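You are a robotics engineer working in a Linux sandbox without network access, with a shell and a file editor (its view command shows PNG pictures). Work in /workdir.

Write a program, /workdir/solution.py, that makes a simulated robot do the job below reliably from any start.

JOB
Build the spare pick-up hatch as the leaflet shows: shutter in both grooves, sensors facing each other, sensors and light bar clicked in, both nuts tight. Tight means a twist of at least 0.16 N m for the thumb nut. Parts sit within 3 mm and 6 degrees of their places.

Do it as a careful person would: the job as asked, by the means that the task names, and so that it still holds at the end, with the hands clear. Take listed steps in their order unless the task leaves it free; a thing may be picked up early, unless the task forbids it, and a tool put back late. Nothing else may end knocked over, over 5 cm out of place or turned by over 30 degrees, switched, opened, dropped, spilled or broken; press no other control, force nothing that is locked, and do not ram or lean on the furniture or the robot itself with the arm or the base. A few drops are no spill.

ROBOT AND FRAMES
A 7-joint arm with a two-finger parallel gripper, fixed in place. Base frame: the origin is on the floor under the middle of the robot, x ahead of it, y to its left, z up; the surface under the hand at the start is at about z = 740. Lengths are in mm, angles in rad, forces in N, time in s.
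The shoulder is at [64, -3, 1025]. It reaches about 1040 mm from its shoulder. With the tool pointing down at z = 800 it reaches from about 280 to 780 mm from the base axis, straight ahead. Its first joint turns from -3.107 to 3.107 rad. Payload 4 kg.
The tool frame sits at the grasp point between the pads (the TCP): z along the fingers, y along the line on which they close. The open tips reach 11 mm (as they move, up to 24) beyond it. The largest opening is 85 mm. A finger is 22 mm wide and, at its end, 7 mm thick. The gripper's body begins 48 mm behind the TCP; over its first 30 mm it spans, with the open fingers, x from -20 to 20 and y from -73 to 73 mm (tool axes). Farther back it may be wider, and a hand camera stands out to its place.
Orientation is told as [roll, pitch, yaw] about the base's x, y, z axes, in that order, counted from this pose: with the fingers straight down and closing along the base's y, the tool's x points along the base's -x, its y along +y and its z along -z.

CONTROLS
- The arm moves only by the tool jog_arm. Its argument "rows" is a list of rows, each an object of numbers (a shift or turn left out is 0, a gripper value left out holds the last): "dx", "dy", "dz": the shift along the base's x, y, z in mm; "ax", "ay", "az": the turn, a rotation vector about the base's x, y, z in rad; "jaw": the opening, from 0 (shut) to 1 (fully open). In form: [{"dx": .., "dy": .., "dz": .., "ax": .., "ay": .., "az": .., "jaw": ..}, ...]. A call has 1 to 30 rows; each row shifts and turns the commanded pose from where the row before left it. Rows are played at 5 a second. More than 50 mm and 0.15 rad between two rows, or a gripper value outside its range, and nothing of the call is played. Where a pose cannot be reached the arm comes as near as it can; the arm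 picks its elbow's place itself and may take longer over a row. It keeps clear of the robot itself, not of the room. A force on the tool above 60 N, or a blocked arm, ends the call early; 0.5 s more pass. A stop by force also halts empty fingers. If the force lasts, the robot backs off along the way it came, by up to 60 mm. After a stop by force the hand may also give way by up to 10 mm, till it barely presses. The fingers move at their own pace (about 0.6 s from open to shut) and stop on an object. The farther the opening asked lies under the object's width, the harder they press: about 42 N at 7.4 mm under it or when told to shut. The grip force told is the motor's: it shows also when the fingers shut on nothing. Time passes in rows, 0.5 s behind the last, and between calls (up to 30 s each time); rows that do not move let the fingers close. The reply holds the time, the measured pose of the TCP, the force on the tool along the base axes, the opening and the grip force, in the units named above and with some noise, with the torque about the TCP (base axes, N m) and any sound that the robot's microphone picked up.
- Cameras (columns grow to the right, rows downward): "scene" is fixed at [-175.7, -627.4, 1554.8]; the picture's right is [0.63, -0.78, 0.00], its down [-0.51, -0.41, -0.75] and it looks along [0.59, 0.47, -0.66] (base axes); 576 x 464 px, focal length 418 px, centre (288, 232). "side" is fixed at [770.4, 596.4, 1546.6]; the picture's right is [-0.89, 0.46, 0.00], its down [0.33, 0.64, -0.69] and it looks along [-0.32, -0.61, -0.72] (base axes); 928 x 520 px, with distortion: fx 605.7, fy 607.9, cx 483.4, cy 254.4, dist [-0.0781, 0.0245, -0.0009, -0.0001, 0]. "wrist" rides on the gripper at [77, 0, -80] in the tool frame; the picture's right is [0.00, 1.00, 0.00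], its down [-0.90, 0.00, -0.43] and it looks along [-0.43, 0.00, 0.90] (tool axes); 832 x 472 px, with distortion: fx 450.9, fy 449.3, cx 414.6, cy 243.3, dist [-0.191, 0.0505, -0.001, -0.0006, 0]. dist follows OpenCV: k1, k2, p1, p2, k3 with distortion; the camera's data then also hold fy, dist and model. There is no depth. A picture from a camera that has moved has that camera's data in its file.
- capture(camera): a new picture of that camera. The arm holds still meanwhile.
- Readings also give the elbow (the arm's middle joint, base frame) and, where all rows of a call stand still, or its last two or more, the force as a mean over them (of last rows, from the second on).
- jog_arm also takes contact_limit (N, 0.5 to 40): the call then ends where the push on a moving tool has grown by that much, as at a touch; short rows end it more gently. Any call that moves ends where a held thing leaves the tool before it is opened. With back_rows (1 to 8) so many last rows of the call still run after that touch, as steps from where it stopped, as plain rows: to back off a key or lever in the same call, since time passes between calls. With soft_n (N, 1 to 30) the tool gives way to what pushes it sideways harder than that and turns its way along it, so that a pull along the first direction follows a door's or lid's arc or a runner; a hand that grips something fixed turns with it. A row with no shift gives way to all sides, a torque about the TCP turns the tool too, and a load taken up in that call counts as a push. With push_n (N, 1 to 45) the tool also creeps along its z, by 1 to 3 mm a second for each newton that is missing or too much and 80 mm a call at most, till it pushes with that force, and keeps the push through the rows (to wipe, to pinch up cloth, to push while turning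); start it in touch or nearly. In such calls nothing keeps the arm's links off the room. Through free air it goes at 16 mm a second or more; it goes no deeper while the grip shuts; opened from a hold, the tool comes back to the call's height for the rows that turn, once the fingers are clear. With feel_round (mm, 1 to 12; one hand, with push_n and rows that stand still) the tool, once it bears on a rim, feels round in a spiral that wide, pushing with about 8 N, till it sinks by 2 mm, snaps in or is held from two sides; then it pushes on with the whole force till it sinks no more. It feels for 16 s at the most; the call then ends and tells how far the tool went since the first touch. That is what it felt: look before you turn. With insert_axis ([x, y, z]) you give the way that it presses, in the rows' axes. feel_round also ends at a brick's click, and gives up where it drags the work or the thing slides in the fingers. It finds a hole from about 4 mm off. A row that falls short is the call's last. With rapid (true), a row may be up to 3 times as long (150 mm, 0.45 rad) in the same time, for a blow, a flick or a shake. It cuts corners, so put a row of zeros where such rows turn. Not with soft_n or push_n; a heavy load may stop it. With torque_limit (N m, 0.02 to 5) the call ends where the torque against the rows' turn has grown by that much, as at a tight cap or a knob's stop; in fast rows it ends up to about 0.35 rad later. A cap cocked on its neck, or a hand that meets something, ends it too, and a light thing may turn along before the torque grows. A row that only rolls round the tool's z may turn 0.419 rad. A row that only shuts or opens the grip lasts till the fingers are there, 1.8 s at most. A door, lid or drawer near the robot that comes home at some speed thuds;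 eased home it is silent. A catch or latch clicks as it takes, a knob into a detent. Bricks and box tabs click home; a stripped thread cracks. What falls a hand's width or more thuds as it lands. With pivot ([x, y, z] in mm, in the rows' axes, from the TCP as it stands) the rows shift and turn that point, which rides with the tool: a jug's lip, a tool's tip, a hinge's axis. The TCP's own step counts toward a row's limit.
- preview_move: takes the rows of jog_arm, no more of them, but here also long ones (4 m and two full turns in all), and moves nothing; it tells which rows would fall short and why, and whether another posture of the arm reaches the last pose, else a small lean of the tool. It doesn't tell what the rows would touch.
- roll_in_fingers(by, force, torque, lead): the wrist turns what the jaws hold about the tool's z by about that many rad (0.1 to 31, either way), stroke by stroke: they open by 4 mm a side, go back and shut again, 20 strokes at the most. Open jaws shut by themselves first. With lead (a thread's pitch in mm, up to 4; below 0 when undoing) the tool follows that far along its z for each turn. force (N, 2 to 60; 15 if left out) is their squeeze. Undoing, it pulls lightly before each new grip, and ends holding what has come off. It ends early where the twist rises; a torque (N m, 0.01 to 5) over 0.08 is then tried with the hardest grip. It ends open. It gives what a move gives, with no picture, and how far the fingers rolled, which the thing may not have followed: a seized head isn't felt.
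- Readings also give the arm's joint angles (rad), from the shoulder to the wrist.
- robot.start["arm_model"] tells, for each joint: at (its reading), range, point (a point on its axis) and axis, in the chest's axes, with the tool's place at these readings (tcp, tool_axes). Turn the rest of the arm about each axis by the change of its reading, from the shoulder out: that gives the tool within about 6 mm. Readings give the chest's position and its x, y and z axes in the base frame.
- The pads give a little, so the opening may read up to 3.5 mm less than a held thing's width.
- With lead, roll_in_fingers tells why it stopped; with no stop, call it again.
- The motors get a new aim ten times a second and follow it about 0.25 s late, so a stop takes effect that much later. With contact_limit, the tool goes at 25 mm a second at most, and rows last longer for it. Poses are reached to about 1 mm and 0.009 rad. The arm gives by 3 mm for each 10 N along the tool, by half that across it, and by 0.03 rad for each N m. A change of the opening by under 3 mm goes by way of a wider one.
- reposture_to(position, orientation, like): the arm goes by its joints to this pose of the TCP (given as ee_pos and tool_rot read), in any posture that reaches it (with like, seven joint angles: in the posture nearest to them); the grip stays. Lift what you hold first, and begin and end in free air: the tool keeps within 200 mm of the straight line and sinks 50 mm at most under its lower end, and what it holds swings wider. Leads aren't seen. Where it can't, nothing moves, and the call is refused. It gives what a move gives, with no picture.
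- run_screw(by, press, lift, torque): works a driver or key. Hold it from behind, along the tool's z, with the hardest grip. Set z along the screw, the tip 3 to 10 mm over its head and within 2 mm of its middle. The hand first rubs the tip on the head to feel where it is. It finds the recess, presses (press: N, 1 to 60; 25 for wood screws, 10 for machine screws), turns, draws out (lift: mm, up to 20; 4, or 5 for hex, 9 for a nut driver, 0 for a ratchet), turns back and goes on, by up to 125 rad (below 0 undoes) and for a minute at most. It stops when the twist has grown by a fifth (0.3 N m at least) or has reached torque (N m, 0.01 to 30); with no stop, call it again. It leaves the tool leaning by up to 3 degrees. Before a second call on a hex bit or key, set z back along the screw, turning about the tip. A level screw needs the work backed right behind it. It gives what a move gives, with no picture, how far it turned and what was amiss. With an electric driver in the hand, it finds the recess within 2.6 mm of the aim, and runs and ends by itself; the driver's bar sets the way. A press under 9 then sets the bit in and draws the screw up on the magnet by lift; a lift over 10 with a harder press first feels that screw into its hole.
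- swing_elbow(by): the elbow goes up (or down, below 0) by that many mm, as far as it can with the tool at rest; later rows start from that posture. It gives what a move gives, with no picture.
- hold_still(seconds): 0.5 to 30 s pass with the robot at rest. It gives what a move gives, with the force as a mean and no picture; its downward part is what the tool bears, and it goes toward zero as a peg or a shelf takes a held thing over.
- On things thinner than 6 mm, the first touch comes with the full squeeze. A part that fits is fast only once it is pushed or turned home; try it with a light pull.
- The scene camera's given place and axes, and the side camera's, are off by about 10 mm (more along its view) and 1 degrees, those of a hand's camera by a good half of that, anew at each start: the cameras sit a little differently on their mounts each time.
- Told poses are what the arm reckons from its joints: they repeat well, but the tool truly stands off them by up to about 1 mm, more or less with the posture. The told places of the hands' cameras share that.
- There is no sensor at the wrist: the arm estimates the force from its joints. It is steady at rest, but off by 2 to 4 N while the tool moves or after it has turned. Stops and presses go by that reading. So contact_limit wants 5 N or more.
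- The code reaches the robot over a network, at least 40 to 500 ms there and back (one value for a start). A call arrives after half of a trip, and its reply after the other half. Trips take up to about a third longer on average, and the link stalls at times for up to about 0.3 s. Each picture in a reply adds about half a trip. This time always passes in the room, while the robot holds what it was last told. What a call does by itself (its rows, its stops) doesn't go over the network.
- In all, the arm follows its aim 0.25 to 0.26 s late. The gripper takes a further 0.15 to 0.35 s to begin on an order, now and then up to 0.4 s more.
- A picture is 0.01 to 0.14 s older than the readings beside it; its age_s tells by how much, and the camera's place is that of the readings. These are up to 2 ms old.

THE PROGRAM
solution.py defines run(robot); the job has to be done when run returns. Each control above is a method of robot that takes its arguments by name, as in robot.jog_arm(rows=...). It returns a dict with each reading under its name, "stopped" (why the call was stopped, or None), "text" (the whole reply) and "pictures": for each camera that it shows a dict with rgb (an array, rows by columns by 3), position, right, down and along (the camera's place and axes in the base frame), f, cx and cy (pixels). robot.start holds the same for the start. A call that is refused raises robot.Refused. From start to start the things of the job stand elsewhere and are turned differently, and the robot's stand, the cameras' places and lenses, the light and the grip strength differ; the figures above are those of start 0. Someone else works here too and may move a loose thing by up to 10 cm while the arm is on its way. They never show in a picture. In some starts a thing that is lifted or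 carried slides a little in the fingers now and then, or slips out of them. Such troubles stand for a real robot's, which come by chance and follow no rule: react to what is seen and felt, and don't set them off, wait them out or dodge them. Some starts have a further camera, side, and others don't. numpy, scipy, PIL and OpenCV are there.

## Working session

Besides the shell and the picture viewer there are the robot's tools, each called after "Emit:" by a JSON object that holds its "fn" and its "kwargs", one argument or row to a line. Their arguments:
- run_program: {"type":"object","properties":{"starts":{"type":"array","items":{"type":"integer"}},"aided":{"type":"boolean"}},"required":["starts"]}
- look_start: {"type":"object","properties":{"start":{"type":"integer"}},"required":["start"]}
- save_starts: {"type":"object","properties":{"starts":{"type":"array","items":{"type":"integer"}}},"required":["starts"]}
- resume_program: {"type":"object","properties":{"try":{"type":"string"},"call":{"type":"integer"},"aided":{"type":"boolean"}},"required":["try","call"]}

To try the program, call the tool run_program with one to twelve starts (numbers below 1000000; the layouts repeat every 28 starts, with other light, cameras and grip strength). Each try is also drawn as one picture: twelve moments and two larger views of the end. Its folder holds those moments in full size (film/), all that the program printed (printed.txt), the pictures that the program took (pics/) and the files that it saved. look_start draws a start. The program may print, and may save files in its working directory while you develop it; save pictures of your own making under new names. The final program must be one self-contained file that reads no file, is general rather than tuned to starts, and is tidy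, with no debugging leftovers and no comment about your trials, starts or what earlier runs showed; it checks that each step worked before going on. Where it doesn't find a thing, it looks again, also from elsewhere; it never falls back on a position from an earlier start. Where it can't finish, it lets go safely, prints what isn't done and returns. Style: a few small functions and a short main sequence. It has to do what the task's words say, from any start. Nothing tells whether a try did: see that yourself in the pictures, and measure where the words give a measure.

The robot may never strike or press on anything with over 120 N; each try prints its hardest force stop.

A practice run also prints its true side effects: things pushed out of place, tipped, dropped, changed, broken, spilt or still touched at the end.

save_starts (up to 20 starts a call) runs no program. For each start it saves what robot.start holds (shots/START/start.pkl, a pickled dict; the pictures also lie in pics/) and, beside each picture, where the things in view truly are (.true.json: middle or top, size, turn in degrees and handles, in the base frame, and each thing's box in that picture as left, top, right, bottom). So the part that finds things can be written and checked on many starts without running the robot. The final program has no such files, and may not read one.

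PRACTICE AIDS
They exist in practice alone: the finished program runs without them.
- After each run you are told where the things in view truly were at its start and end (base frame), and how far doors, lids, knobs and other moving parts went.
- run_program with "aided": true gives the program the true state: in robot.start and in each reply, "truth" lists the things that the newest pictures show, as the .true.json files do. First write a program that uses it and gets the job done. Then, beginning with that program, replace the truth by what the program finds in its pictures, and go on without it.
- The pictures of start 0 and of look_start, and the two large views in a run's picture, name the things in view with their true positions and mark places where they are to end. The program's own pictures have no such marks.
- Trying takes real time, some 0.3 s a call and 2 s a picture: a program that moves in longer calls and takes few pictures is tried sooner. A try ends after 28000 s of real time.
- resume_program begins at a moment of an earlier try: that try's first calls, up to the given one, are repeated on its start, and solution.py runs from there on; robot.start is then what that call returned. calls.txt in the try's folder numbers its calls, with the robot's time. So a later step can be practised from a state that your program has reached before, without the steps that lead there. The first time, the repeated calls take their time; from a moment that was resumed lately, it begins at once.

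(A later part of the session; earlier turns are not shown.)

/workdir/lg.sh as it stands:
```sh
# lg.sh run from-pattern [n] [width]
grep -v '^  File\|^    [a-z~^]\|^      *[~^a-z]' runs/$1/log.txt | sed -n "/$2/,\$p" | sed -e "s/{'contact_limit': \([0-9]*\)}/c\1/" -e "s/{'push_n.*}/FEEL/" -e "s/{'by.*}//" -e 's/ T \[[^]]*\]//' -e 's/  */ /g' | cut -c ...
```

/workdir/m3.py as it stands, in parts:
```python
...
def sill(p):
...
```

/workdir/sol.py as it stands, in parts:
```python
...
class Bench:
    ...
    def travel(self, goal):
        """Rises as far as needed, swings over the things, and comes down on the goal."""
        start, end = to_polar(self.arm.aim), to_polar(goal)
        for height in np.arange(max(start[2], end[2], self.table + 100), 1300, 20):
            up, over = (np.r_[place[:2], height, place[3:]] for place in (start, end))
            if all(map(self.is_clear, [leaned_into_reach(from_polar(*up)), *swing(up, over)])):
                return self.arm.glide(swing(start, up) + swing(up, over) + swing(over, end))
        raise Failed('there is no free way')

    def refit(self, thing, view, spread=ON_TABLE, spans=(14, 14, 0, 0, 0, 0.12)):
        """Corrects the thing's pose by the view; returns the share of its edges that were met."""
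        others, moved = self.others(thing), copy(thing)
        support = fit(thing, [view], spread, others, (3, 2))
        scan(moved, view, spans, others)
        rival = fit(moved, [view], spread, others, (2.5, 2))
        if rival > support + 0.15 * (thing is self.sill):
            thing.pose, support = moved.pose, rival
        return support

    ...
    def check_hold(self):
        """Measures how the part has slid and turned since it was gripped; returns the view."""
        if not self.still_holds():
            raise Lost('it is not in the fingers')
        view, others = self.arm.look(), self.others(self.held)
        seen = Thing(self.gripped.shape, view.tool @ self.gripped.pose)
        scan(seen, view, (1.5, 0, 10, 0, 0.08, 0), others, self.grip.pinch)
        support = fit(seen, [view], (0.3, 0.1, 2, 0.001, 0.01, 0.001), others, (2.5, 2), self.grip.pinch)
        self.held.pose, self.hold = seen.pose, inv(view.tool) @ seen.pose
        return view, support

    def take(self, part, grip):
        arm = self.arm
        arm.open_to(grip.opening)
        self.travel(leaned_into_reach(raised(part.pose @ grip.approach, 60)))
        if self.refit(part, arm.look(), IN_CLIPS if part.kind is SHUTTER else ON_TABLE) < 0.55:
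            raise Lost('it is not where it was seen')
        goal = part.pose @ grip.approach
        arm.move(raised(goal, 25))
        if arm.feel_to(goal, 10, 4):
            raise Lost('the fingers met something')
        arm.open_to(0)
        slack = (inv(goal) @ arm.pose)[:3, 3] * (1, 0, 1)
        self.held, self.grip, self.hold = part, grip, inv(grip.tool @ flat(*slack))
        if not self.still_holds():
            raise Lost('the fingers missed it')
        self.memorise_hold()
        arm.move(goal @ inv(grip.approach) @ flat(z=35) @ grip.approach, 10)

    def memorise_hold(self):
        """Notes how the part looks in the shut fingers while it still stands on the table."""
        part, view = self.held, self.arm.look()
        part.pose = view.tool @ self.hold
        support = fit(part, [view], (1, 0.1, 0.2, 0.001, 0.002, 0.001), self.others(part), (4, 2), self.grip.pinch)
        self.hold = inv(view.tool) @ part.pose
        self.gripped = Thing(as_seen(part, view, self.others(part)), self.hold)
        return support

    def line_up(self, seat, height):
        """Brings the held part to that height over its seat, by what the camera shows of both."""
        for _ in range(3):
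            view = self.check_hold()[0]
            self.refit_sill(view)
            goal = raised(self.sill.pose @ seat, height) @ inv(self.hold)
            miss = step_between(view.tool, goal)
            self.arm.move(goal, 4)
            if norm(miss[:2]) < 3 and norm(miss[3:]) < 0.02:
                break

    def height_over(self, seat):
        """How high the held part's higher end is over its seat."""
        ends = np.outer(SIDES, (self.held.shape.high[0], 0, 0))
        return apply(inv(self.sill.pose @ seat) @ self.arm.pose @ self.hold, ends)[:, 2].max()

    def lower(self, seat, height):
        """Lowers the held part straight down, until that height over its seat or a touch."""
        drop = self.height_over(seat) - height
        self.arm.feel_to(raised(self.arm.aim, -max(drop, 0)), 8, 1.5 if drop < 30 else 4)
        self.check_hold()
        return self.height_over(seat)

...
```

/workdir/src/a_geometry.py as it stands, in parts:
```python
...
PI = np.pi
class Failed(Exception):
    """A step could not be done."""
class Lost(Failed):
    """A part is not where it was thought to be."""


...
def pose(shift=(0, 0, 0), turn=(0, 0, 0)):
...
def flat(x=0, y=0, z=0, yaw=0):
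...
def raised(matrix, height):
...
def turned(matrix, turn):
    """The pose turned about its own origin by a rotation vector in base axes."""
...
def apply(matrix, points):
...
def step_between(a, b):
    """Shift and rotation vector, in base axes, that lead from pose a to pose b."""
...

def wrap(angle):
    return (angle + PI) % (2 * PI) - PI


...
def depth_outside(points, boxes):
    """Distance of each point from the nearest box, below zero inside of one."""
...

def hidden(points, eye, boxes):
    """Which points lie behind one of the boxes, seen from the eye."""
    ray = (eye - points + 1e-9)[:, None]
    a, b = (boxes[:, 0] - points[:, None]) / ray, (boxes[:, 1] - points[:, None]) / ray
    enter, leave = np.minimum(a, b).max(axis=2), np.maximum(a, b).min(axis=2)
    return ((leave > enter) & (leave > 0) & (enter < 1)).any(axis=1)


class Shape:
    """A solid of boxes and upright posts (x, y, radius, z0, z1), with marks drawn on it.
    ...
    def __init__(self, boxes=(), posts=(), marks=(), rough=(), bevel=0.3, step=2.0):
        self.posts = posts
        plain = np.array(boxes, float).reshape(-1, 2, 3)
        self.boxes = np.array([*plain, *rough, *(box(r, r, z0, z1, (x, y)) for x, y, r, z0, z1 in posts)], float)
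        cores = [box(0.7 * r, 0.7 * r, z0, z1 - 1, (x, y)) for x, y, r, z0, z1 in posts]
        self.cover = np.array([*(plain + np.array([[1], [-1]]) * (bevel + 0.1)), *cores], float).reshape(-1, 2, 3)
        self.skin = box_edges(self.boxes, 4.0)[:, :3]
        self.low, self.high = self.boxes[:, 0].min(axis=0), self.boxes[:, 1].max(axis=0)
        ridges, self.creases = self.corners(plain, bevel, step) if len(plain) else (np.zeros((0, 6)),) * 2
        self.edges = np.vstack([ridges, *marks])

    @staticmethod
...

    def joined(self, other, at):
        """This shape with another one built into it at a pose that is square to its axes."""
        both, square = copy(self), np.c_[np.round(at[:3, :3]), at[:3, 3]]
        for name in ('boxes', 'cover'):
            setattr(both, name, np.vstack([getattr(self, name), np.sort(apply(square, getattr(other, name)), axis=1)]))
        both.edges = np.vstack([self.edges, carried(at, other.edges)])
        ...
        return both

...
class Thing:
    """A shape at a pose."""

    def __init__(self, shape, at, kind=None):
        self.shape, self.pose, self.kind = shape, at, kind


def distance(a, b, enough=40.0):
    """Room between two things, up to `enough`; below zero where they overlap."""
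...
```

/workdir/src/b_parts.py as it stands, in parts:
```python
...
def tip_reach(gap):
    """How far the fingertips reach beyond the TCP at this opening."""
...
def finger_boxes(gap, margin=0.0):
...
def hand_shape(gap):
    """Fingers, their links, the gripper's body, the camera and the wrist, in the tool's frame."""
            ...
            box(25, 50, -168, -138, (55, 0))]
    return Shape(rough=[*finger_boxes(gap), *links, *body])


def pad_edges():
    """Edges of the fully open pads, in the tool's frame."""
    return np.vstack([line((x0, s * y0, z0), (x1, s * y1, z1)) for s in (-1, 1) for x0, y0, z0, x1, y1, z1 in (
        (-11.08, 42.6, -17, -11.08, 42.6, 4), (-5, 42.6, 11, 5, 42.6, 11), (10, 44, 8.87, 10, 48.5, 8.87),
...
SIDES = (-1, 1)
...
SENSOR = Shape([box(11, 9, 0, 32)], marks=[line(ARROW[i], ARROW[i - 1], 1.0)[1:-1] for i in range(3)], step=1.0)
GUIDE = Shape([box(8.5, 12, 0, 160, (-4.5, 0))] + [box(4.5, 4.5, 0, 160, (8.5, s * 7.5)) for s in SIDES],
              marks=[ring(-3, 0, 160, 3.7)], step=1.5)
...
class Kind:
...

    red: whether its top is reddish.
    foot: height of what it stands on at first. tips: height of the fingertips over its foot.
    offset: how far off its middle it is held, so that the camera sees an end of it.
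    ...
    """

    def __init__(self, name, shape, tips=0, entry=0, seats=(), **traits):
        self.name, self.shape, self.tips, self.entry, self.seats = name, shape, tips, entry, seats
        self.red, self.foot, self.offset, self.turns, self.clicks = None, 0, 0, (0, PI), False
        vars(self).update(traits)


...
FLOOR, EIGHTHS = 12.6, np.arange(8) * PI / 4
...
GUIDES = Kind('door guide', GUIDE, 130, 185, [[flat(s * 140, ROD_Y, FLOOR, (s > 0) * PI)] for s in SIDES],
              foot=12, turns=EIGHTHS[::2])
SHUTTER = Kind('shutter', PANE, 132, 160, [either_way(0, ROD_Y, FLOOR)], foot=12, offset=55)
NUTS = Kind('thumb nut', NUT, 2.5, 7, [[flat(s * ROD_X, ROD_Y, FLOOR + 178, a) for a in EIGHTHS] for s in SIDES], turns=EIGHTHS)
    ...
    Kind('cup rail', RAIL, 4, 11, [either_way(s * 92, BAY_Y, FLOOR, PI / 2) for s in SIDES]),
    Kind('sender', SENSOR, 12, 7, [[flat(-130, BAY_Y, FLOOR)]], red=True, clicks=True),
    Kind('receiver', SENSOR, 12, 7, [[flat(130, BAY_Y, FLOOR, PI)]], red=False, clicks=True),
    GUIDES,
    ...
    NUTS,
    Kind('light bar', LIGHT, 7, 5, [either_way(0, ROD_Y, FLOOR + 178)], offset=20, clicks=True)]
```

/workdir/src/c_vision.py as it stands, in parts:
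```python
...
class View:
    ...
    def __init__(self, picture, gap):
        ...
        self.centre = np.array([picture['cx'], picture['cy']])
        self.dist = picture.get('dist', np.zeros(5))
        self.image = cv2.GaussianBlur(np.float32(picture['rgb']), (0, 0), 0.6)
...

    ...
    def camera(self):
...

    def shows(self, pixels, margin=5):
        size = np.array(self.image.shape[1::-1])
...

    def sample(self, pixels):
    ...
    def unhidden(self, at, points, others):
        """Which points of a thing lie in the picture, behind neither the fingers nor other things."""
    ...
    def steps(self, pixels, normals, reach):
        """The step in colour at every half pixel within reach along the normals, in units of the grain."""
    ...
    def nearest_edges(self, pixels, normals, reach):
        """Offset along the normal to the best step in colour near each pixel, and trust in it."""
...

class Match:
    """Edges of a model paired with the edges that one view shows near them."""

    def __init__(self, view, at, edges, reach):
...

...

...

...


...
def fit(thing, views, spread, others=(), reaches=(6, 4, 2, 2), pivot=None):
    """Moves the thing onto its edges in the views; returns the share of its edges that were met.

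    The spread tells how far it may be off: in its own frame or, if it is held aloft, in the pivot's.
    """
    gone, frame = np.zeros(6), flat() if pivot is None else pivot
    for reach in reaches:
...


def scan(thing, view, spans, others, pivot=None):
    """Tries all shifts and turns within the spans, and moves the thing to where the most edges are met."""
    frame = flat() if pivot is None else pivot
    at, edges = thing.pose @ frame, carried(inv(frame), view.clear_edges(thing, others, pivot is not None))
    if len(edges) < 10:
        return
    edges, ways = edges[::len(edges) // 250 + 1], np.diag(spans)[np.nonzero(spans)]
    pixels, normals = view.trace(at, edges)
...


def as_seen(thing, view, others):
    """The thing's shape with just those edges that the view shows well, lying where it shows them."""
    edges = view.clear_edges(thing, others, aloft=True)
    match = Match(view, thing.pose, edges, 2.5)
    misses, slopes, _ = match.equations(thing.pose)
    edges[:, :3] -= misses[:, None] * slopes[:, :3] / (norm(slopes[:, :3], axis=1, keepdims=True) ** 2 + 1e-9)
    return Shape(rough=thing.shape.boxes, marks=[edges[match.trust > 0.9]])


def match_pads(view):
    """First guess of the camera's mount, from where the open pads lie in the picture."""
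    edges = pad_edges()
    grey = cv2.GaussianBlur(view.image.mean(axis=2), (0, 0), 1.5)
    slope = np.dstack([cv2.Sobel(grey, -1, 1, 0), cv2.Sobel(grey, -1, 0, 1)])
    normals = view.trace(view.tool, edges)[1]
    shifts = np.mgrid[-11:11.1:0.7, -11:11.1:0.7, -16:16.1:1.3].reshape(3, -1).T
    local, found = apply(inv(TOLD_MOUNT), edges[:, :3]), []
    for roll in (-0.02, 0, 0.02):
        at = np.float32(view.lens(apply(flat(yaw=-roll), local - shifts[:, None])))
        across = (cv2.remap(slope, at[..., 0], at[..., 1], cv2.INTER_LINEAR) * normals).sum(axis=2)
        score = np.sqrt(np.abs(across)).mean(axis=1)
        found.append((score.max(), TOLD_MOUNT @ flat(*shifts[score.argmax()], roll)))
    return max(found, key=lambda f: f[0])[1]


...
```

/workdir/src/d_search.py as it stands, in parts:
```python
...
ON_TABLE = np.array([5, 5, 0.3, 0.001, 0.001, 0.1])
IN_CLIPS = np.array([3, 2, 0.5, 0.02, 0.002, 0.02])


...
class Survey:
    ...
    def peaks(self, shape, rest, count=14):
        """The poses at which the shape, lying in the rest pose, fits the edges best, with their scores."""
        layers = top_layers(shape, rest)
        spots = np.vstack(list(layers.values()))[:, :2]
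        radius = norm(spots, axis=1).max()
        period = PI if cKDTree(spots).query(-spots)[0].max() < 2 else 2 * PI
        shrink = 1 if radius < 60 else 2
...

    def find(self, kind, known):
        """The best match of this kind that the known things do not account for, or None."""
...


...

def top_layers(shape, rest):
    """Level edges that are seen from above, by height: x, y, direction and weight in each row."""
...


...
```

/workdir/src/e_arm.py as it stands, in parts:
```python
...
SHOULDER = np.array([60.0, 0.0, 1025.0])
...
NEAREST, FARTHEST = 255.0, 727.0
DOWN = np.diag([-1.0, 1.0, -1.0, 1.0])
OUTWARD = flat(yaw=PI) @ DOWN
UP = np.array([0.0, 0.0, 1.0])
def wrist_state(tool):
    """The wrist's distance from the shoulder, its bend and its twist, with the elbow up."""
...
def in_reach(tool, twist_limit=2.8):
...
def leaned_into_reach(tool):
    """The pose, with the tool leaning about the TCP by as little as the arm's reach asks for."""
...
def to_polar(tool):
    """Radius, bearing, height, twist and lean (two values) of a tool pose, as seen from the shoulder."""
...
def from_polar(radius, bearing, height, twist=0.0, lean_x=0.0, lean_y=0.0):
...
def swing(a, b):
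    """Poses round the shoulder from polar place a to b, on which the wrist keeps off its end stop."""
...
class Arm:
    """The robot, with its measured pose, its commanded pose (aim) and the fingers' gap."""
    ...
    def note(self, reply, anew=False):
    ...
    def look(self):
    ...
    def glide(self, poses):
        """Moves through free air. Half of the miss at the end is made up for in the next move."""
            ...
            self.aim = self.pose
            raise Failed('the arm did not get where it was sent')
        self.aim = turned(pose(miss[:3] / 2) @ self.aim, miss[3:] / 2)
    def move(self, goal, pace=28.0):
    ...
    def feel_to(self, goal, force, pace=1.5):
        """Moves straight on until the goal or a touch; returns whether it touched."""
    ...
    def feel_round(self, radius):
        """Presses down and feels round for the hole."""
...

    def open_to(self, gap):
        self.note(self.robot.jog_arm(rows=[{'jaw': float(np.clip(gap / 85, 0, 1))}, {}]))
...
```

```bash
cd /workdir && cp -r src src_v15 && python - <<'E'
import re
def sub(f,a,b,n=1):
    s=open(f).read(); assert s.count(a)>=1,(f,a); open(f,'w').write(s.replace(a,b) if n==0 else s.replace(a,b,n))
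f='src/a_geometry.py'
sub(f,'''def hidden(points, eye, boxes):
    """Which points lie behind one of the boxes, seen from the eye."""
    ray = (eye - points + 1e-9)[:, None]
    a, b = (boxes[:, 0] - points[:, None]) / ray, (boxes[:, 1] - points[:, None]) / ray
    enter, leave = np.minimum(a, b).max(axis=2), np.maximum(a, b).min(axis=2)
    return ((leave > enter) & (leave > 0) & (enter < 1)).any(axis=1)
''','''def first_hit(starts, rays, boxes):
    """After how many of its lengths each ray enters one of the boxes."""
    a, b = ((boxes[:, i] - starts[..., None, :]) / (rays[:, None] + 1e-9) for i in (0, 1))
    enter, leave = np.minimum(a, b).max(axis=2), np.maximum(a, b).min(axis=2)
    return np.where((leave > enter) & (leave > 0), enter, np.inf).min(axis=1, initial=np.inf)


def hidden(points, eye, boxes):
    """Which points lie behind one of the boxes, seen from the eye."""
    return first_hit(points, eye - points, boxes) < 1


def box_faces(low, high):
    """A frame on each face of the box, the foot's first: z points inward, x along the face's longer side."""
    faces = []
    for up in np.vstack([np.eye(3)[::-1], -np.eye(3)]):
        ahead = np.eye(3)[np.argmax((high - low) * (up == 0))]
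        faces.append(np.eye(4))
        faces[-1][:3] = np.c_[ahead, np.cross(up, ahead), up, (low + high - up * (high - low)) / 2]
    return faces
''')
sub(f,'''        self.edges = np.vstack([ridges, *marks])
''','''        self.edges, self.faces = np.vstack([ridges, *marks]), box_faces(self.low, self.high)
''')
sub(f,'''    def joined(self''','''    def size(self, frame):
        """Length, width and height along the axes of a frame that is square to the shape's own."""
        return (self.high - self.low)[np.abs(frame[:3, :3]).argmax(axis=0)]

    def joined(self''')
sub(f,'''    """A shape at a pose."""

    def __init__(self, shape, at, kind=None):
        self.shape, self.pose, self.kind = shape, at, kind
''','''    """A shape at a pose. It is askew if it lies on other things and not flat on the table."""

    def __init__(self, shape, at, kind=None, askew=False):
        self.shape, self.pose, self.kind, self.askew = shape, at, kind, askew

    @property
    def footing(self):
        """The frame of the face on which it lies."""
        return max(self.shape.faces, key=lambda face: (self.pose @ face)[2, 2])

    @property
    def upright(self):
        return self.footing is self.shape.faces[0]

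    @property
    def lowest(self):
        return apply(self.pose, self.shape.skin)[:, 2].min()
''')
sub(f,'''def wrap(angle):''','''def levelled(matrix, height):
    return flat(*matrix[:2, 3], height, np.arctan2(matrix[1, 0], matrix[0, 0]))


def wrap(angle):''')

f='src/b_parts.py'
sub(f,'''    red: whether its top is reddish.
''','''    tint: a colour channel, and whether it stands out on the thing's top.
''')
sub(f,"self.red, self.foot","self.tint, self.foot")
sub(f,"red=True","tint=(0, True)"); sub(f,"red=False","tint=(0, False)")
sub(f,"offset=20, clicks=True","offset=20, tint=(2, True), clicks=True")
sub(f,'''    return Shape(rough=[*finger_boxes(gap), *links, *body])
''','''    return Shape(rough=[*finger_boxes(gap), *links, *body])


def hand_at(tool, gap):
    return Thing(hand_shape(round(gap)), tool)
''')

f='src/c_vision.py'
sub(f,'''    def shows(self''','''    def rays(self, pixels):
        """Directions through the pixels, in the base's axes."""
        plain = cv2.undistortPoints(((pixels - self.centre) / self.focal)[:, None], np.eye(3), self.dist)[:, 0]
        return np.c_[plain, np.ones(len(plain))] @ self.camera[:3, :3].T

    def shows(self''')
sub(f,"self.dist = picture.get('dist', np.zeros(5))","self.dist = np.array(picture.get('dist', np.zeros(5)), float)")
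sub(f,'''

class Match:''','''
    def sharp_edges(self):
        """Pixels and normals of the sharp edges in the whole picture."""
        soft = cv2.GaussianBlur(self.image, (0, 0), 0.8) * 4 / self.grain
        gx, gy = cv2.Sobel(soft, -1, 1, 0), cv2.Sobel(soft, -1, 0, 1)
        rows, columns = np.nonzero(cv2.Canny(np.int16(gx), np.int16(gy), 16, 32, L2gradient=True))
        angles = np.arctan2(*(cv2.blur(a.sum(axis=2), (5, 5))[rows, columns] for a in (2 * gx * gy, gx * gx - gy * gy))) / 2
        thinned = np.nonzero((rows + columns) % 3 == 0)[0][:30000]
        pixels, normals = np.c_[columns, rows][thinned], np.c_[np.cos(angles), np.sin(angles)][thinned]
        pixels = pixels + self.nearest_edges(pixels, normals, 1)[0][:, None] * normals
        slope = self.steps(pixels, normals, 3)
        flanks = np.sort([slope[:, :6].min(axis=1), slope[:, 7:].min(axis=1)], axis=0)
        sharp = (slope[:, 6] > 1.7) & (flanks < np.outer((0.5, 0.7), slope[:, 6])).all(axis=0)
        return pixels[sharp], normals[sharp]


class Match:''')
sub(f,'''    The spread tells how far it may be off: in its own frame or, if it is held aloft, in the pivot's.
    """
    gone, frame = np.zeros(6), flat() if pivot is None else pivot''','''    The spread tells how far it may be off: in its footing's frame or, if it is held aloft, in the pivot's.
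    """
    gone, frame = np.zeros(6), thing.footing if pivot is None else pivot''')
sub(f,"    frame = flat() if pivot is None else pivot\n    at, edges","    frame = thing.footing if pivot is None else pivot\n    at, edges")
sub(f,"    if len(edges) < 10:\n        return\n","    if len(edges) < 10 or not np.any(spans):\n        return\n")
s=open(f).read(); i=s.index('def as_seen'); j=s.index('def match_pads')
open(f,'w').write(s[:i]+'''def as_seen(thing, view, others):
    """The thing's shape, marked with the sharp edges that the view shows on it."""
    pixels, normals = view.sharp_edges()
    eye, axes = apply(inv(thing.pose), view.camera[:3, 3]), thing.pose[:3, :3]
    rays = view.rays(pixels) @ axes
    along = view.rays(pixels + normals[:, ::-1] * (1, -1)) @ axes - rays
    depth = first_hit(eye, rays, thing.shape.boxes + [[-0.4], [0.4]])
    edges = np.c_[eye + rays * depth[:, None], along / norm(along, axis=1, keepdims=True)][np.isfinite(depth)]
    return Shape(rough=thing.shape.boxes, marks=[edges[view.unhidden(thing.pose, edges[:, :3], others)]])


def track(gripped, hold, view, others, pinch):
    """A part's pose in the hand: as last seen, unless a slide or a swivel since the grip fits clearly better."""
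    guesses = []
    for doubt, start, spans in ((0, hold, np.zeros(6)), (0.1, gripped.pose, np.array([0, 0, 9, 0, 0, 0])),
                                (0.2, gripped.pose, np.array([2, 0, 9, 0, 0.12, 0]))):
        seen = Thing(gripped.shape, view.tool @ start)
        scan(seen, view, spans, others, pinch)
        support = fit(seen, [view], spans / 9 + (0.1, 0.1, 0.3, 0.001, 0.002, 0.001), others, (2, 2), pinch)
        guesses.append((support - doubt, inv(view.tool) @ seen.pose))
    return max(guesses, key=lambda guess: guess[0])[1]


'''+s[j:])

f='src/d_search.py'
sub(f,"IN_CLIPS = np.array([3, 2, 0.5, 0.02, 0.002, 0.02])","IN_CLIPS = np.array([3, 2, 0.5, 0.02, 0.002, 0.02])\nANYHOW = np.array([5, 5, 4, 0.06, 0.06, 0.1])")
sub(f,'''        layers = top_layers(shape, rest)
''','''        layers = top_layers(shape, rest)
        if not layers:
            return []
''')
s=open(f).read(); i=s.index('    def find(self'); j=s.index('def top_layers')
open(f,'w').write(s[:i]+'''    def support(self, thing, spread, known):
        """Fits the thing to the views that show it; returns the share of its edges that were met."""
        corners = apply(thing.pose, thing.shape.skin)
        views = [view for view in self.views if view.shows(view.pixels(corners)).any()]
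        support = fit(thing, views, spread, known, (5, 3, 2)) if views else 0
        return support if support and tint_agrees(thing, views) else 0

    def matches(self, kind, rest, known, askew=False):
        """(merit, thing) for each place at which such a thing seems to lie that the known things do not account for."""
        for score, at in self.peaks(kind.shape, rest):
            thing = Thing(kind.shape, at, kind, askew)
            if not any(overlap(thing, other, 9 if askew else 3) for other in known):
                support = self.support(thing, ANYHOW if askew else ON_TABLE, known)
                if support > 0.6 and (not askew or self.is_borne(thing, known)):
                    yield score * support ** 2 * (1 if thing.upright else 0.8) * (0.8 if askew else 1), thing

    def is_borne(self, thing, known):
        """Whether it rests on other things, without sinking into them or into the table."""
        return thing.lowest > self.table - 2.5 and abs(min(distance(thing, other) for other in known)) < 2.5

    def find(self, kind, known, fallen=False):
        """The best match of this kind, or None. A fallen thing may lie on any face, and on other things."""
        matches = list(self.matches(kind, flat(z=kind.foot), known))
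        for face, height in product(kind.shape.faces if fallen else (), (0, 9, 15)):
            _, width, tall = kind.shape.size(face)
            if tall < 2 * width or not height:
                matches += self.matches(kind, flat(z=height) @ inv(face), known, height > 0)
        merit, thing = max(matches, key=lambda match: match[0], default=(0, None))
        return thing if merit > 0.1 else None


def overlap(a, b, depth):
    middle = apply(inv(b.pose) @ a.pose, [(a.shape.low + a.shape.high) / 2])
    return depth_outside(middle, b.shape.boxes)[0] < 6 - depth or distance(a, b, 1) < -depth


def tint_agrees(thing, views):
    """Whether the top has the colour that such a thing should have."""
    if not thing.kind.tint:
        return True
    channel, wanted = thing.kind.tint
    spots = np.array(list(product((-0.8, -0.4, 0.4, 0.8), (-0.65, 0.65), [0.9]))) * thing.shape.high
    colours = []
    for view in views:
        pixels, eye = view.pixels(apply(thing.pose, spots)), apply(inv(thing.pose), view.camera[:3, 3])
        colours += list(view.sample(pixels[None])[0, view.shows(pixels) & ~hidden(spots, eye, thing.shape.boxes[:-1])])
    shares = [colour[channel] / ((colour.sum() - colour[channel]) / 2 + 10) for colour in colours]
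    return not shares or (np.median(shares) > 1.27) == wanted


'''+s[j:])

f='src/e_arm.py'
sub(f,"raise Failed('the arm did not get where it was sent')","raise Failed(stopped or 'the arm did not get where it was sent')")
sub(f,'''    def open_to(self''','''    def roll(self, angle, torque):
        """Turns what the fingers hold on a thread; returns how far, and whether the torque was reached."""
        text = self.note(self.robot.roll_in_fingers(by=angle, force=20, torque=torque, lead=float(np.sign(angle))), anew=True)['text']
        return abs(float(re.search(r'fingers rolled: (\\S+)', text)[1])), 'torque asked for' in text

    def open_to(self''')
s=open(f).read(); open(f,'w').write(s.rstrip('\n')+'\n')
E
cat > src/f_plan.py <<'E'


# ---------------------------------------------------------------- planning

WIDEST = 73


def room(tool, gap, things, enough=40.0):
    return min([enough] + [distance(hand_at(tool, gap), thing, enough) for thing in things])


def reachable(tool, rise):
    return in_reach(tool) and in_reach(raised(tool, rise))


class Grip:
    """A way to hold a part, as poses of the tool in the part's frame.

    It is laid out in a frame on the part's footing, along whose y the fingers close.
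    The hand comes in at `approach`, which may be rolled; the pads then square the part to `tool`.
    """

    def __init__(self, shape, frame, tips, offset, pitch, roll, spare):
        _, self.width, height = shape.size(frame)
        self.opening, bite = min(85, self.width + spare), min(16, (height - tips) / 2)
        level = pose((offset, 0, 0), (0, pitch, 0)) @ OUTWARD @ flat(z=bite - tip_reach(self.width))
        tool, pinch = raised(level, tips - self.lowest(level)), flat(offset, 0, tips + bite)
        approach = pinch @ pose(turn=(roll, 0, 0)) @ inv(pinch) @ tool
        lift = max(0, 2 - self.lowest(approach))
        self.tool, self.approach, self.pinch = frame @ raised(tool, lift), frame @ raised(approach, lift), frame @ pinch

    def lowest(self, tool):
        return min(hand_at(tool, gap).lowest for gap in (self.width, self.opening))


def building_grips(kind):
    """(cost, arguments of a Grip) for the grips with which a part can be built in."""
    pitches = np.radians([0] if kind is NUTS else range(-40, 41, 5))
    for turn, offset, pitch, spare in product(kind.turns, {kind.offset, -kind.offset}, pitches, (24, 12)):
        cost = 30 * abs(pitch) + abs(offset - kind.offset) / 10 + (24 - spare) / 4
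        yield cost, (flat(yaw=turn), kind.tips, offset, pitch, 0, spare)


def carrying_grips(part, face):
    """The same for the grips with which it can be set down on a face: its footing or a neighbour of that."""
    for turn, spare in product(EIGHTHS[::2], (24, 12)):
        frame = part.footing @ flat(yaw=turn)
        length, width, height = part.shape.size(frame)
        tips, (along, across, same) = max(2.5, height - 30), np.round(face[:3, 2] @ frame[:3, :3])
        if width > WIDEST or across or same < 0:
            continue
        if same:
            shares = (0, -0.12, 0.12, -0.25, 0.25) if length > 40 else [0]
            for share, pitch, roll, shallow in product(shares, range(-40, 41, 10), range(-15, 16, 5), (0, 3)):
                cost = abs(share) * length / 10 + abs(pitch) / 2 + 2 * abs(roll) + 3 * shallow + (24 - spare) / 4
                yield cost, (frame, tips + shallow, share * length, *np.radians((pitch, roll)), spare)
        for angle in () if same else np.radians((45, 35, 55)):
            corner = min(16, (height - tips) / 2) * np.sin(angle) + 11 * np.cos(angle)
            offset = max(2.5, length - 30) + corner - length / 2
            yield 30 * abs(angle - PI / 4) + (24 - spare) / 4, (frame, tips, along * offset, along * angle, 0, spare)


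def next_faces(part):
    """The faces on which a part may be set down next on its way to standing upright, the best first."""
    faces = [face for face in part.shape.faces[:-1] if any(carrying_grips(part, face))]
    if part.upright or part.askew:
        return [part.footing]
    return sorted(faces, key=lambda face: (face is part.footing, face is not part.shape.faces[0], part.shape.size(face)[2]))


class Planner:
    """Chooses grips and places for a part among the other things on the table."""

    def __init__(self, others, table, area):
        self.others, self.table, self.area = others, table, area

    def room_to_rise(self, tool, gap):
        """Room round the hand at this pose and, less a growing margin, on its way up from there."""
        if hand_at(tool, gap).lowest < self.table + 1:
            return 0
        return min(room(leaned_into_reach(raised(tool, height)), gap, self.others, 12 + margin) - margin
                   for height, margin in ((0, 0), (15, 0), (40, 2), (80, 5), (130, 8), (190, 8)))

    def best(self, part, grips, goals, rise):
        """The best grip with which the part can be taken and put at one of the goals, and that goal."""
        best = np.inf, None, None
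        for cost, arguments in sorted(grips, key=lambda option: option[0]):
            if cost > best[0]:
                break
            grip = Grip(part.shape, *arguments)
            take = part.pose @ grip.approach
            targets = [goal for goal in goals if reachable(goal @ grip.tool, rise)] if reachable(take, 35) else []
            at_take = self.room_to_rise(take, grip.opening) if targets else 0
            for goal in targets if at_take > 1.5 else ():
                put = goal @ grip.tool
                total = cost + 24 / at_take - 2 + max(abs(wrist_state(tool)[2]) for tool in (take, put)) ** 2 / 4
                if total < best[0] and self.room_to_rise(put, grip.width + 11) > 1.5:
                    best = total, grip, goal
        return best[1:]

    def building(self, part, goals):
        ready = part.upright and not part.askew
        return self.best(part, building_grips(part.kind) if ready else (), goals, part.kind.entry + 12)

    def places(self, part, face):
        """The part lying on that face at the free places among the things, the handiest first."""
        points = np.mgrid[-200:900:30, -900:900:30].reshape(2, -1).T
        points = points[self.area.find_simplex(points) >= 0]
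        effort = norm(points - part.pose[:2, 3], axis=1) + 2 * np.abs(norm(points - SHOULDER[:2], axis=1) - 450)
        for (x, y), yaw in product(points[np.argsort(effort)], EIGHTHS):
            trial = Thing(part.shape, flat(x, y, self.table, yaw) @ inv(face), part.kind)
            if (self.area.find_simplex(apply(trial.pose, part.shape.skin)[:, :2]) >= 0).all() and all(
                    distance(trial, other, 30) >= 30 for other in self.others):
                yield trial

    def is_handy(self, part, goals):
        """Whether the part can be built in from where it lies or, if it is not upright, turned on."""
        if part.upright:
            return self.building(part, goals)[0] is not None
        grips = (Grip(part.shape, *arguments) for _, arguments in carrying_grips(part, next_faces(part)[0]))
        return any(reachable(part.pose @ grip.tool, 35) and self.room_to_rise(part.pose @ grip.tool, grip.opening) > 3
                   for grip in grips)

    def carrying(self, part, goals):
        """A grip, and a place on the table that is a step nearer to building the part in."""
        for face in next_faces(part):
            handy = (trial.pose for trial in islice(self.places(part, face), 400) if self.is_handy(trial, goals))
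            grip, place = self.best(part, carrying_grips(part, face), list(islice(handy, 30)), 35)
            if grip:
                return grip, place
        raise Failed('there is no way to take it')

    def nearer_place(self, sill):
        """The sill's pose after the least shift that brings both nuts within the upright hand's reach."""
        shifts = [(x, y, yaw) for x, y, yaw in product(range(-42, 43, 6), range(-42, 43, 6), np.radians(range(-24, 25, 3)))
                  if np.hypot(x, y) < 44]
        for shift in sorted(shifts, key=lambda shift: norm(np.multiply(shift, (1, 1, 100)))):
            way = [sill.pose @ flat(share * shift[0], share * shift[1], 0, share * shift[2]) for share in (0.5, 1)]
            spans = [wrist_state(raised(way[-1] @ seats[0] @ DOWN, 50))[0] for seats in NUTS.seats]
            if max(spans) < FARTHEST - 4 * any(shift) and (not any(shift) or all(
                    distance(Thing(sill.shape, at), other, 6) >= 6 for at in way for other in self.others)):
                return way[-1]
        raise Failed('the far rod is out of reach')
E
cat > src/g_bench.py <<'E'


# ---------------------------------------------------------------- handling

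class Bench:
    """The arm and the things on the table.

    For the part in the hand (held) it keeps the grip, the tool's pose at which it was taken,
    how it looked then (gripped) and its present pose in the tool's frame (hold).
    """

    def __init__(self, robot):
        self.arm, self.things, self.table, self.bearing = Arm(robot), [], 740.0, 0.0
        self.sill = self.area = self.held = self.grip = self.taken = self.gripped = self.hold = None

    def others(self, thing):
        return [other for other in self.things if other is not thing]

    def loose(self, kind):
        return [thing for thing in self.things if thing.kind is kind]

    def planner(self, thing):
        return Planner(self.others(thing), self.table, self.area)

    def is_clear(self, tool, margin=24):
        things = self.others(self.held)
        load = [Thing(self.held.shape, tool @ self.hold)] if self.held else []
        return room(tool, self.arm.gap, things, margin) >= margin and all(
            distance(part, thing, margin) >= margin and part.lowest > self.table + 15 for part in load for thing in things)

    def travel(self, goal):
        """Rises as far as needed, swings over the things, and comes down on the goal."""
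        start, end = to_polar(self.arm.aim), to_polar(goal)
        for height in np.arange(max(start[2], end[2], self.table + 100), 1300, 20):
            up, over = (np.r_[place[:2], height, place[3:]] for place in (start, end))
            if all(map(self.is_clear, [leaned_into_reach(from_polar(*up)), *swing(up, over)])):
                return self.arm.glide(swing(start, up) + swing(up, over) + swing(over, end))
        raise Failed('there is no free way')

    def refit(self, thing, view, spread=ON_TABLE, spans=(14, 14, 0, 0, 0, 0.12), doubt=0.0):
        """Corrects the thing's pose by the view; returns the share of its edges that were met."""
        others, moved = self.others(thing), copy(thing)
        support = fit(thing, [view], spread, others, (3, 2))
        scan(moved, view, spans, others)
        rival = fit(moved, [view], spread, others, (2.5, 2))
        if rival > support + doubt:
            thing.pose, support = moved.pose, rival
        return support

    def refit_sill(self, view):
        self.sill.pose = levelled(self.sill.pose, self.table)
        if self.refit(self.sill, view, (0.7, 0.7, 0.2, 0.0015, 0.0015, 0.005), (10, 10, 0, 0, 0, 0.04), 0.15) < 0.45:
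            raise Lost('the sill is not where it was', self.sill)

    def look_at(self, part, tool):
        """Corrects the part's pose from above the tool pose with which it is to be taken."""
        plumb = turned(tool, np.cross(tool[:3, 2], -UP))
        hover = leaned_into_reach(raised(plumb, 60))
        self.travel(hover if self.is_clear(hover, 12) else leaned_into_reach(raised(tool, 60)))
        view = self.arm.look()
        support = self.refit(part, view, IN_CLIPS if part.kind is SHUTTER else ON_TABLE)
        twin = Thing(part.shape, part.pose @ flat(yaw=PI))
        if part.upright and part.shape in (SENSOR, GUIDE) and fit(twin, [view], ON_TABLE, self.others(part), (2, 2)) > max(support + 0.05, 0.6):
            part.pose = twin.pose
            raise Failed('it faces the other way')
        if support < 0.55:
            raise Lost('it is not where it was seen', part)

    def reach_for(self, part, tool):
        """Brings the open fingers down round the part, and shuts them."""
        if norm(step_between(self.arm.aim, tool)[3:]) > 0.25:
            self.travel(leaned_into_reach(raised(tool, 60)))
        self.arm.move(raised(tool, 25))
        if self.arm.feel_to(tool, 10, 4):
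            raise Lost('the fingers met something', part)
        self.arm.open_to(0)

    def take(self, part, grip):
        arm = self.arm
        arm.open_to(grip.opening)
        self.look_at(part, part.pose @ grip.approach)
        self.taken, up = part.pose @ grip.approach, (part.pose @ part.footing)[:3, 2]
        self.reach_for(part, self.taken)
        if not self.spans(grip.width):
            raise Lost('the fingers missed it', part)
        slack = (inv(self.taken) @ arm.pose)[:3, 3] * (1, 0, 1)
        self.held, self.grip, self.hold = part, grip, inv(grip.tool @ flat(*slack))
        self.memorise_hold()
        arm.move(pose(35 * up) @ self.taken, 10)

    def memorise_hold(self):
        """Notes how the part looks in the shut fingers while it still stands on the table."""
        part, view = self.held, self.arm.look()
        part.pose = view.tool @ self.hold
        support = fit(part, [view], (1, 0.1, 0.2, 0.001, 0.002, 0.001), self.others(part), (4, 2), self.grip.pinch)
        self.hold = inv(view.tool) @ part.pose
        self.gripped = Thing(as_seen(part, view, self.others(part)), self.hold)
        return support

    def spans(self, width):
        return abs(self.arm.gap - width + 1) < 3.5

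    def check_grip(self):
        """Gives the part up as lost if the fingers' gap tells that it has left the hand."""
        if self.held and not self.spans(self.grip.width):
            part, self.held = self.held, None
            part.pose = self.arm.pose @ self.hold
            raise Lost('it has slipped out of the fingers', part)

    def check_hold(self):
        """Measures how the part has slid and turned since it was gripped; returns the view."""
        self.check_grip()
        view = self.arm.look()
        self.hold = track(self.gripped, self.hold, view, self.others(self.held), self.grip.pinch)
        self.held.pose = view.tool @ self.hold
        return view

    def line_up(self, seat, height):
        """Brings the held part to that height over its seat, by what the camera shows of both."""
        for _ in range(3):
            view = self.check_hold()
            self.refit_sill(view)
            goal = raised(self.sill.pose @ seat, height) @ inv(self.hold)
            miss = step_between(view.tool, goal)
            self.arm.move(goal, 4)
            if norm(miss[:2]) < 3 and norm(miss[3:]) < 0.02:
                break

    def height_over(self, seat):
        """How high the held part's higher end is over its seat."""
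        ends = np.outer(SIDES, (self.held.shape.high[0], 0, 0))
        return apply(inv(self.sill.pose @ seat) @ self.arm.pose @ self.hold, ends)[:, 2].max()

    def lower(self, seat, height):
        """Lowers the held part straight down, until that height over its seat or a touch."""
        drop = self.height_over(seat) - height
        self.arm.feel_to(raised(self.arm.aim, -max(drop, 0)), 8, 1.5 if drop < 30 else 4)
        self.check_hold()
        return self.height_over(seat)

    def release(self):
        self.held.pose, self.held = self.arm.pose @ self.hold, None
        self.arm.open_to(self.arm.gap + 11)
        self.withdraw()

    def withdraw(self):
        self.arm.move(leaned_into_reach(raised(self.arm.pose, 50)), 10)

    def set_down(self, tool):
        """Puts the held part down where the tool has about that pose."""
        self.travel(leaned_into_reach(raised(tool, 45)))
        self.arm.move(raised(tool, 35))
        self.arm.feel_to(raised(tool, -4), 8, 2)
        if self.held.kind is GUIDES and self.arm.pose[2, 3] > tool[2, 3] + 12:
            self.arm.feel_round(3)
            self.arm.feel_to(raised(self.arm.aim, tool[2, 3] - 4 - self.arm.aim[2, 3]), 8, 2)
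        self.check_grip()
        self.release()
E
python - <<'E'
def sub(f,a,b):
    s=open(f).read(); assert a in s,(f,a); open(f,'w').write(s.replace(a,b,1))
sub('/workdir/src/a_geometry.py','''    """A part is not where it was thought to be."""
''','''    """A thing is not where it was thought to be."""

    def __init__(self, message, thing):
        super().__init__(message)
        self.thing = thing
''')
E
grep -n "fingers rolled" -r runs/015_start5/log.txt | head -2
```

```text
164:   #252 roll 0 {'by': 31, 'force': 20, 'torque': 0.22, 'lead': 1.0} 562.4 [238.4, 379.4, 961.2] F [0.1, 1.6, -1.2] T [-0.46, -0.23, 0.03] gap 35.6 0.1 fingers rolled: 15.533 strokes: 6
165:   #253 roll 0 {'by': 31, 'force': 20, 'torque': 0.22, 'lead': 1.0} 632.9 [238.7, 379.2, 960.0] F [-0.8, 1.5, -1.2] T [-0.26, -0.31, -0.07] gap 35.6 0.0 fingers rolled: 15.708 strokes: 6
```

```bash
cd /workdir && sh lg.sh 015_start5 '== shutter' 24 170; sh lg.sh 015_start16 '== shutter' 14 170; ls runs/015_start5/; head -3 runs/015_start5/calls.txt
```

```text
== shutter [ 224.5 713.7 752.1 23.1 -8.8 -756.2] call 182 t 375.5
 take w 10.0 34.0 tool [ 56.3 0. 157.6] axis [-0.09 0. -1. ] wrist [710.46 1.49 -2. ]
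 #185 fit shutter 0.94 [-0.1 0.3 0.1 -0. -0.3 0.7] true-est [-1.1 -0.7 0.3] tilt 2
 #189 memo 0.70 275 [-0. 0. -0.7] true-est [-1.3 -0.4 -0.2] tilt 1
 offset [-2.3 -0.1]
 #192 hold 0.61 [ 0. 0.2 -0.4] true-est [-1.2 -1.1 0.5] tilt 0
 #192 fit sill 0.88 [-0.6 -0. 0.1 -0.5 0.1 -0.4] true-est [ 0.3 -1.5 0.4] tilt 0
 #194 hold 0.55 [ 0. 0.2 -1.5] true-est [-0.7 -1.4 -0. ] tilt 0
 #194 fit sill 0.88 [ 0.3 0.1 0.1 -0.4 -0.2 0.6] true-est [ 0.1 -1.4 0.5] tilt 0
 #197 hold 0.60 [-0. 0.1 2.8] true-est [-1.1 -1. 0.5] tilt 1
 lower to 147: 159.0 [ -3.8 -0.7 156.8 1.3 16.6 -1.9] F [-0.5, -0.6, -2.2]
 #198 jog_ 3 FEEL 408.6 [435.9, 470.7, 1036.7] F [1.0, 0.8, 0.2] gap 9.9 41.0 out of reach, approached as far as the arm can: row 3 (row 3: joint 6 at its end (1 is at th
 #200 hold 0.75 [-0. -0.4 41.5] true-est [-0.3 -0.8 0.3] tilt 10
 lower to 147: 159.2 [ -6.7 -0.1 136.7 20.6 167.8 -9.2] F [3.3, 0.5, -1.1]
 #201 jog_ 1 411.2 [436.2, 470.4, 1036.6] F [1.8, 0.2, -2.5] gap 9.9 40.8 out of reach, approached as far as the arm can: row 1 (row 1: joint 6 at its end (1 is at the sh
 offset [0 0]
 #202 hold 0.75 [ 0.1 -4. -37.9] true-est [-7.2 -0.7 -7.4] tilt 10
 #202 fit sill 0.85 [ 0.3 0. 0.1 -0.1 -0.1 -0.8] true-est [-0.1 -1.3 0.7] tilt 0
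 #204 hold 0.57 [-0. -0.3 4.2] true-est [-1. -0.4 -0.1] tilt 2
 #204 fit sill 0.88 [-0.2 -0.1 -0. -0.1 -0.4 -0.1] true-est [-0. -1.4 0.7] tilt 0
 #206 hold 0.58 [ 0. -0.1 5. ] true-est [-1.5 -0.5 -0.3] tilt 1
 #206 fit sill 0.90 [-0. 0.1 -0. 0.1 -0.1 -1. ] true-est [ 0. -1.3 0.6] tilt 0
 #209 hold 0.53 [-0.2 5.4 79. ] true-est [ 5. -1. 8.7] tilt 1
 lower to 147: 175.4 [-11.3 0.1 164.6 -1.1 79.7 -1.3] F [-1.0, 1.2, -1.6]
== shutter [ 666.6 280. 752. 22.8 -16.1 -1306.2] call 187 t 388.0
 take w 10.0 34.0 tool [-55. 0. 156.7] axis [ 0. 0. -1.] wrist [695. 1.44 1.32]
 #190 fit shutter 0.93 [-0.3 1.2 0.1 7.2 0.9 2.5] true-est [-0. 0.7 0.1] tilt 1
 #194 memo 0.83 263 [-0.1 0. -0.9] true-est [ 0.2 0.8 -0.1] tilt 2
 offset [2.3 0.3]
 #198 hold 0.81 [-0. 0.5 -0.9] true-est [-0. -0.8 0.7] tilt 0
 #198 fit sill 0.86 [-0.7 0.1 0.1 -0.2 0.5 2.6] true-est [ 0.8 -0.6 -0.2] tilt 0
 #201 hold 0.80 [0.1 3.4 6. ] true-est [ 1.2 -1. 4.4] tilt 1
 lower to 147: 152.1 [ -0.2 -0.3 150.5 -0.6 -12.2 -2.2] F [1.1, 0.3, -2.1]
 #204 hold 0.82 [ 0.1 3.8 12.8] true-est [ 1.4 -0.7 4.7] tilt 1
 lower to 147: 73.5 [ 0.2 -0.6 70.8 -0.7 -20.3 -1.7] F [-0.6, 0.1, -2.2]
 #206 hold 0.84 [-0.1 0.3 -0. ] true-est [ 0.9 -0.6 1.2] tilt 0
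 lower to -3: 1.3 [-2.2 -0.7 1.3 -0.6 -0.3 -2.4] F [-0.7, 0.6, -2.8]
 #209 fit sill 0.81 [ 0.7 0.1 0.2 -0.7 0.2 -2. ] true-est [ 0.1 -0.4 0. ] tilt 0
calls.txt
film
film.png
fits.pkl
log.txt
pics
printed.txt
solution.py
1 1.0 s jog_arm
2 1.9 s jog_arm
3 6.3 s reposture_to
```

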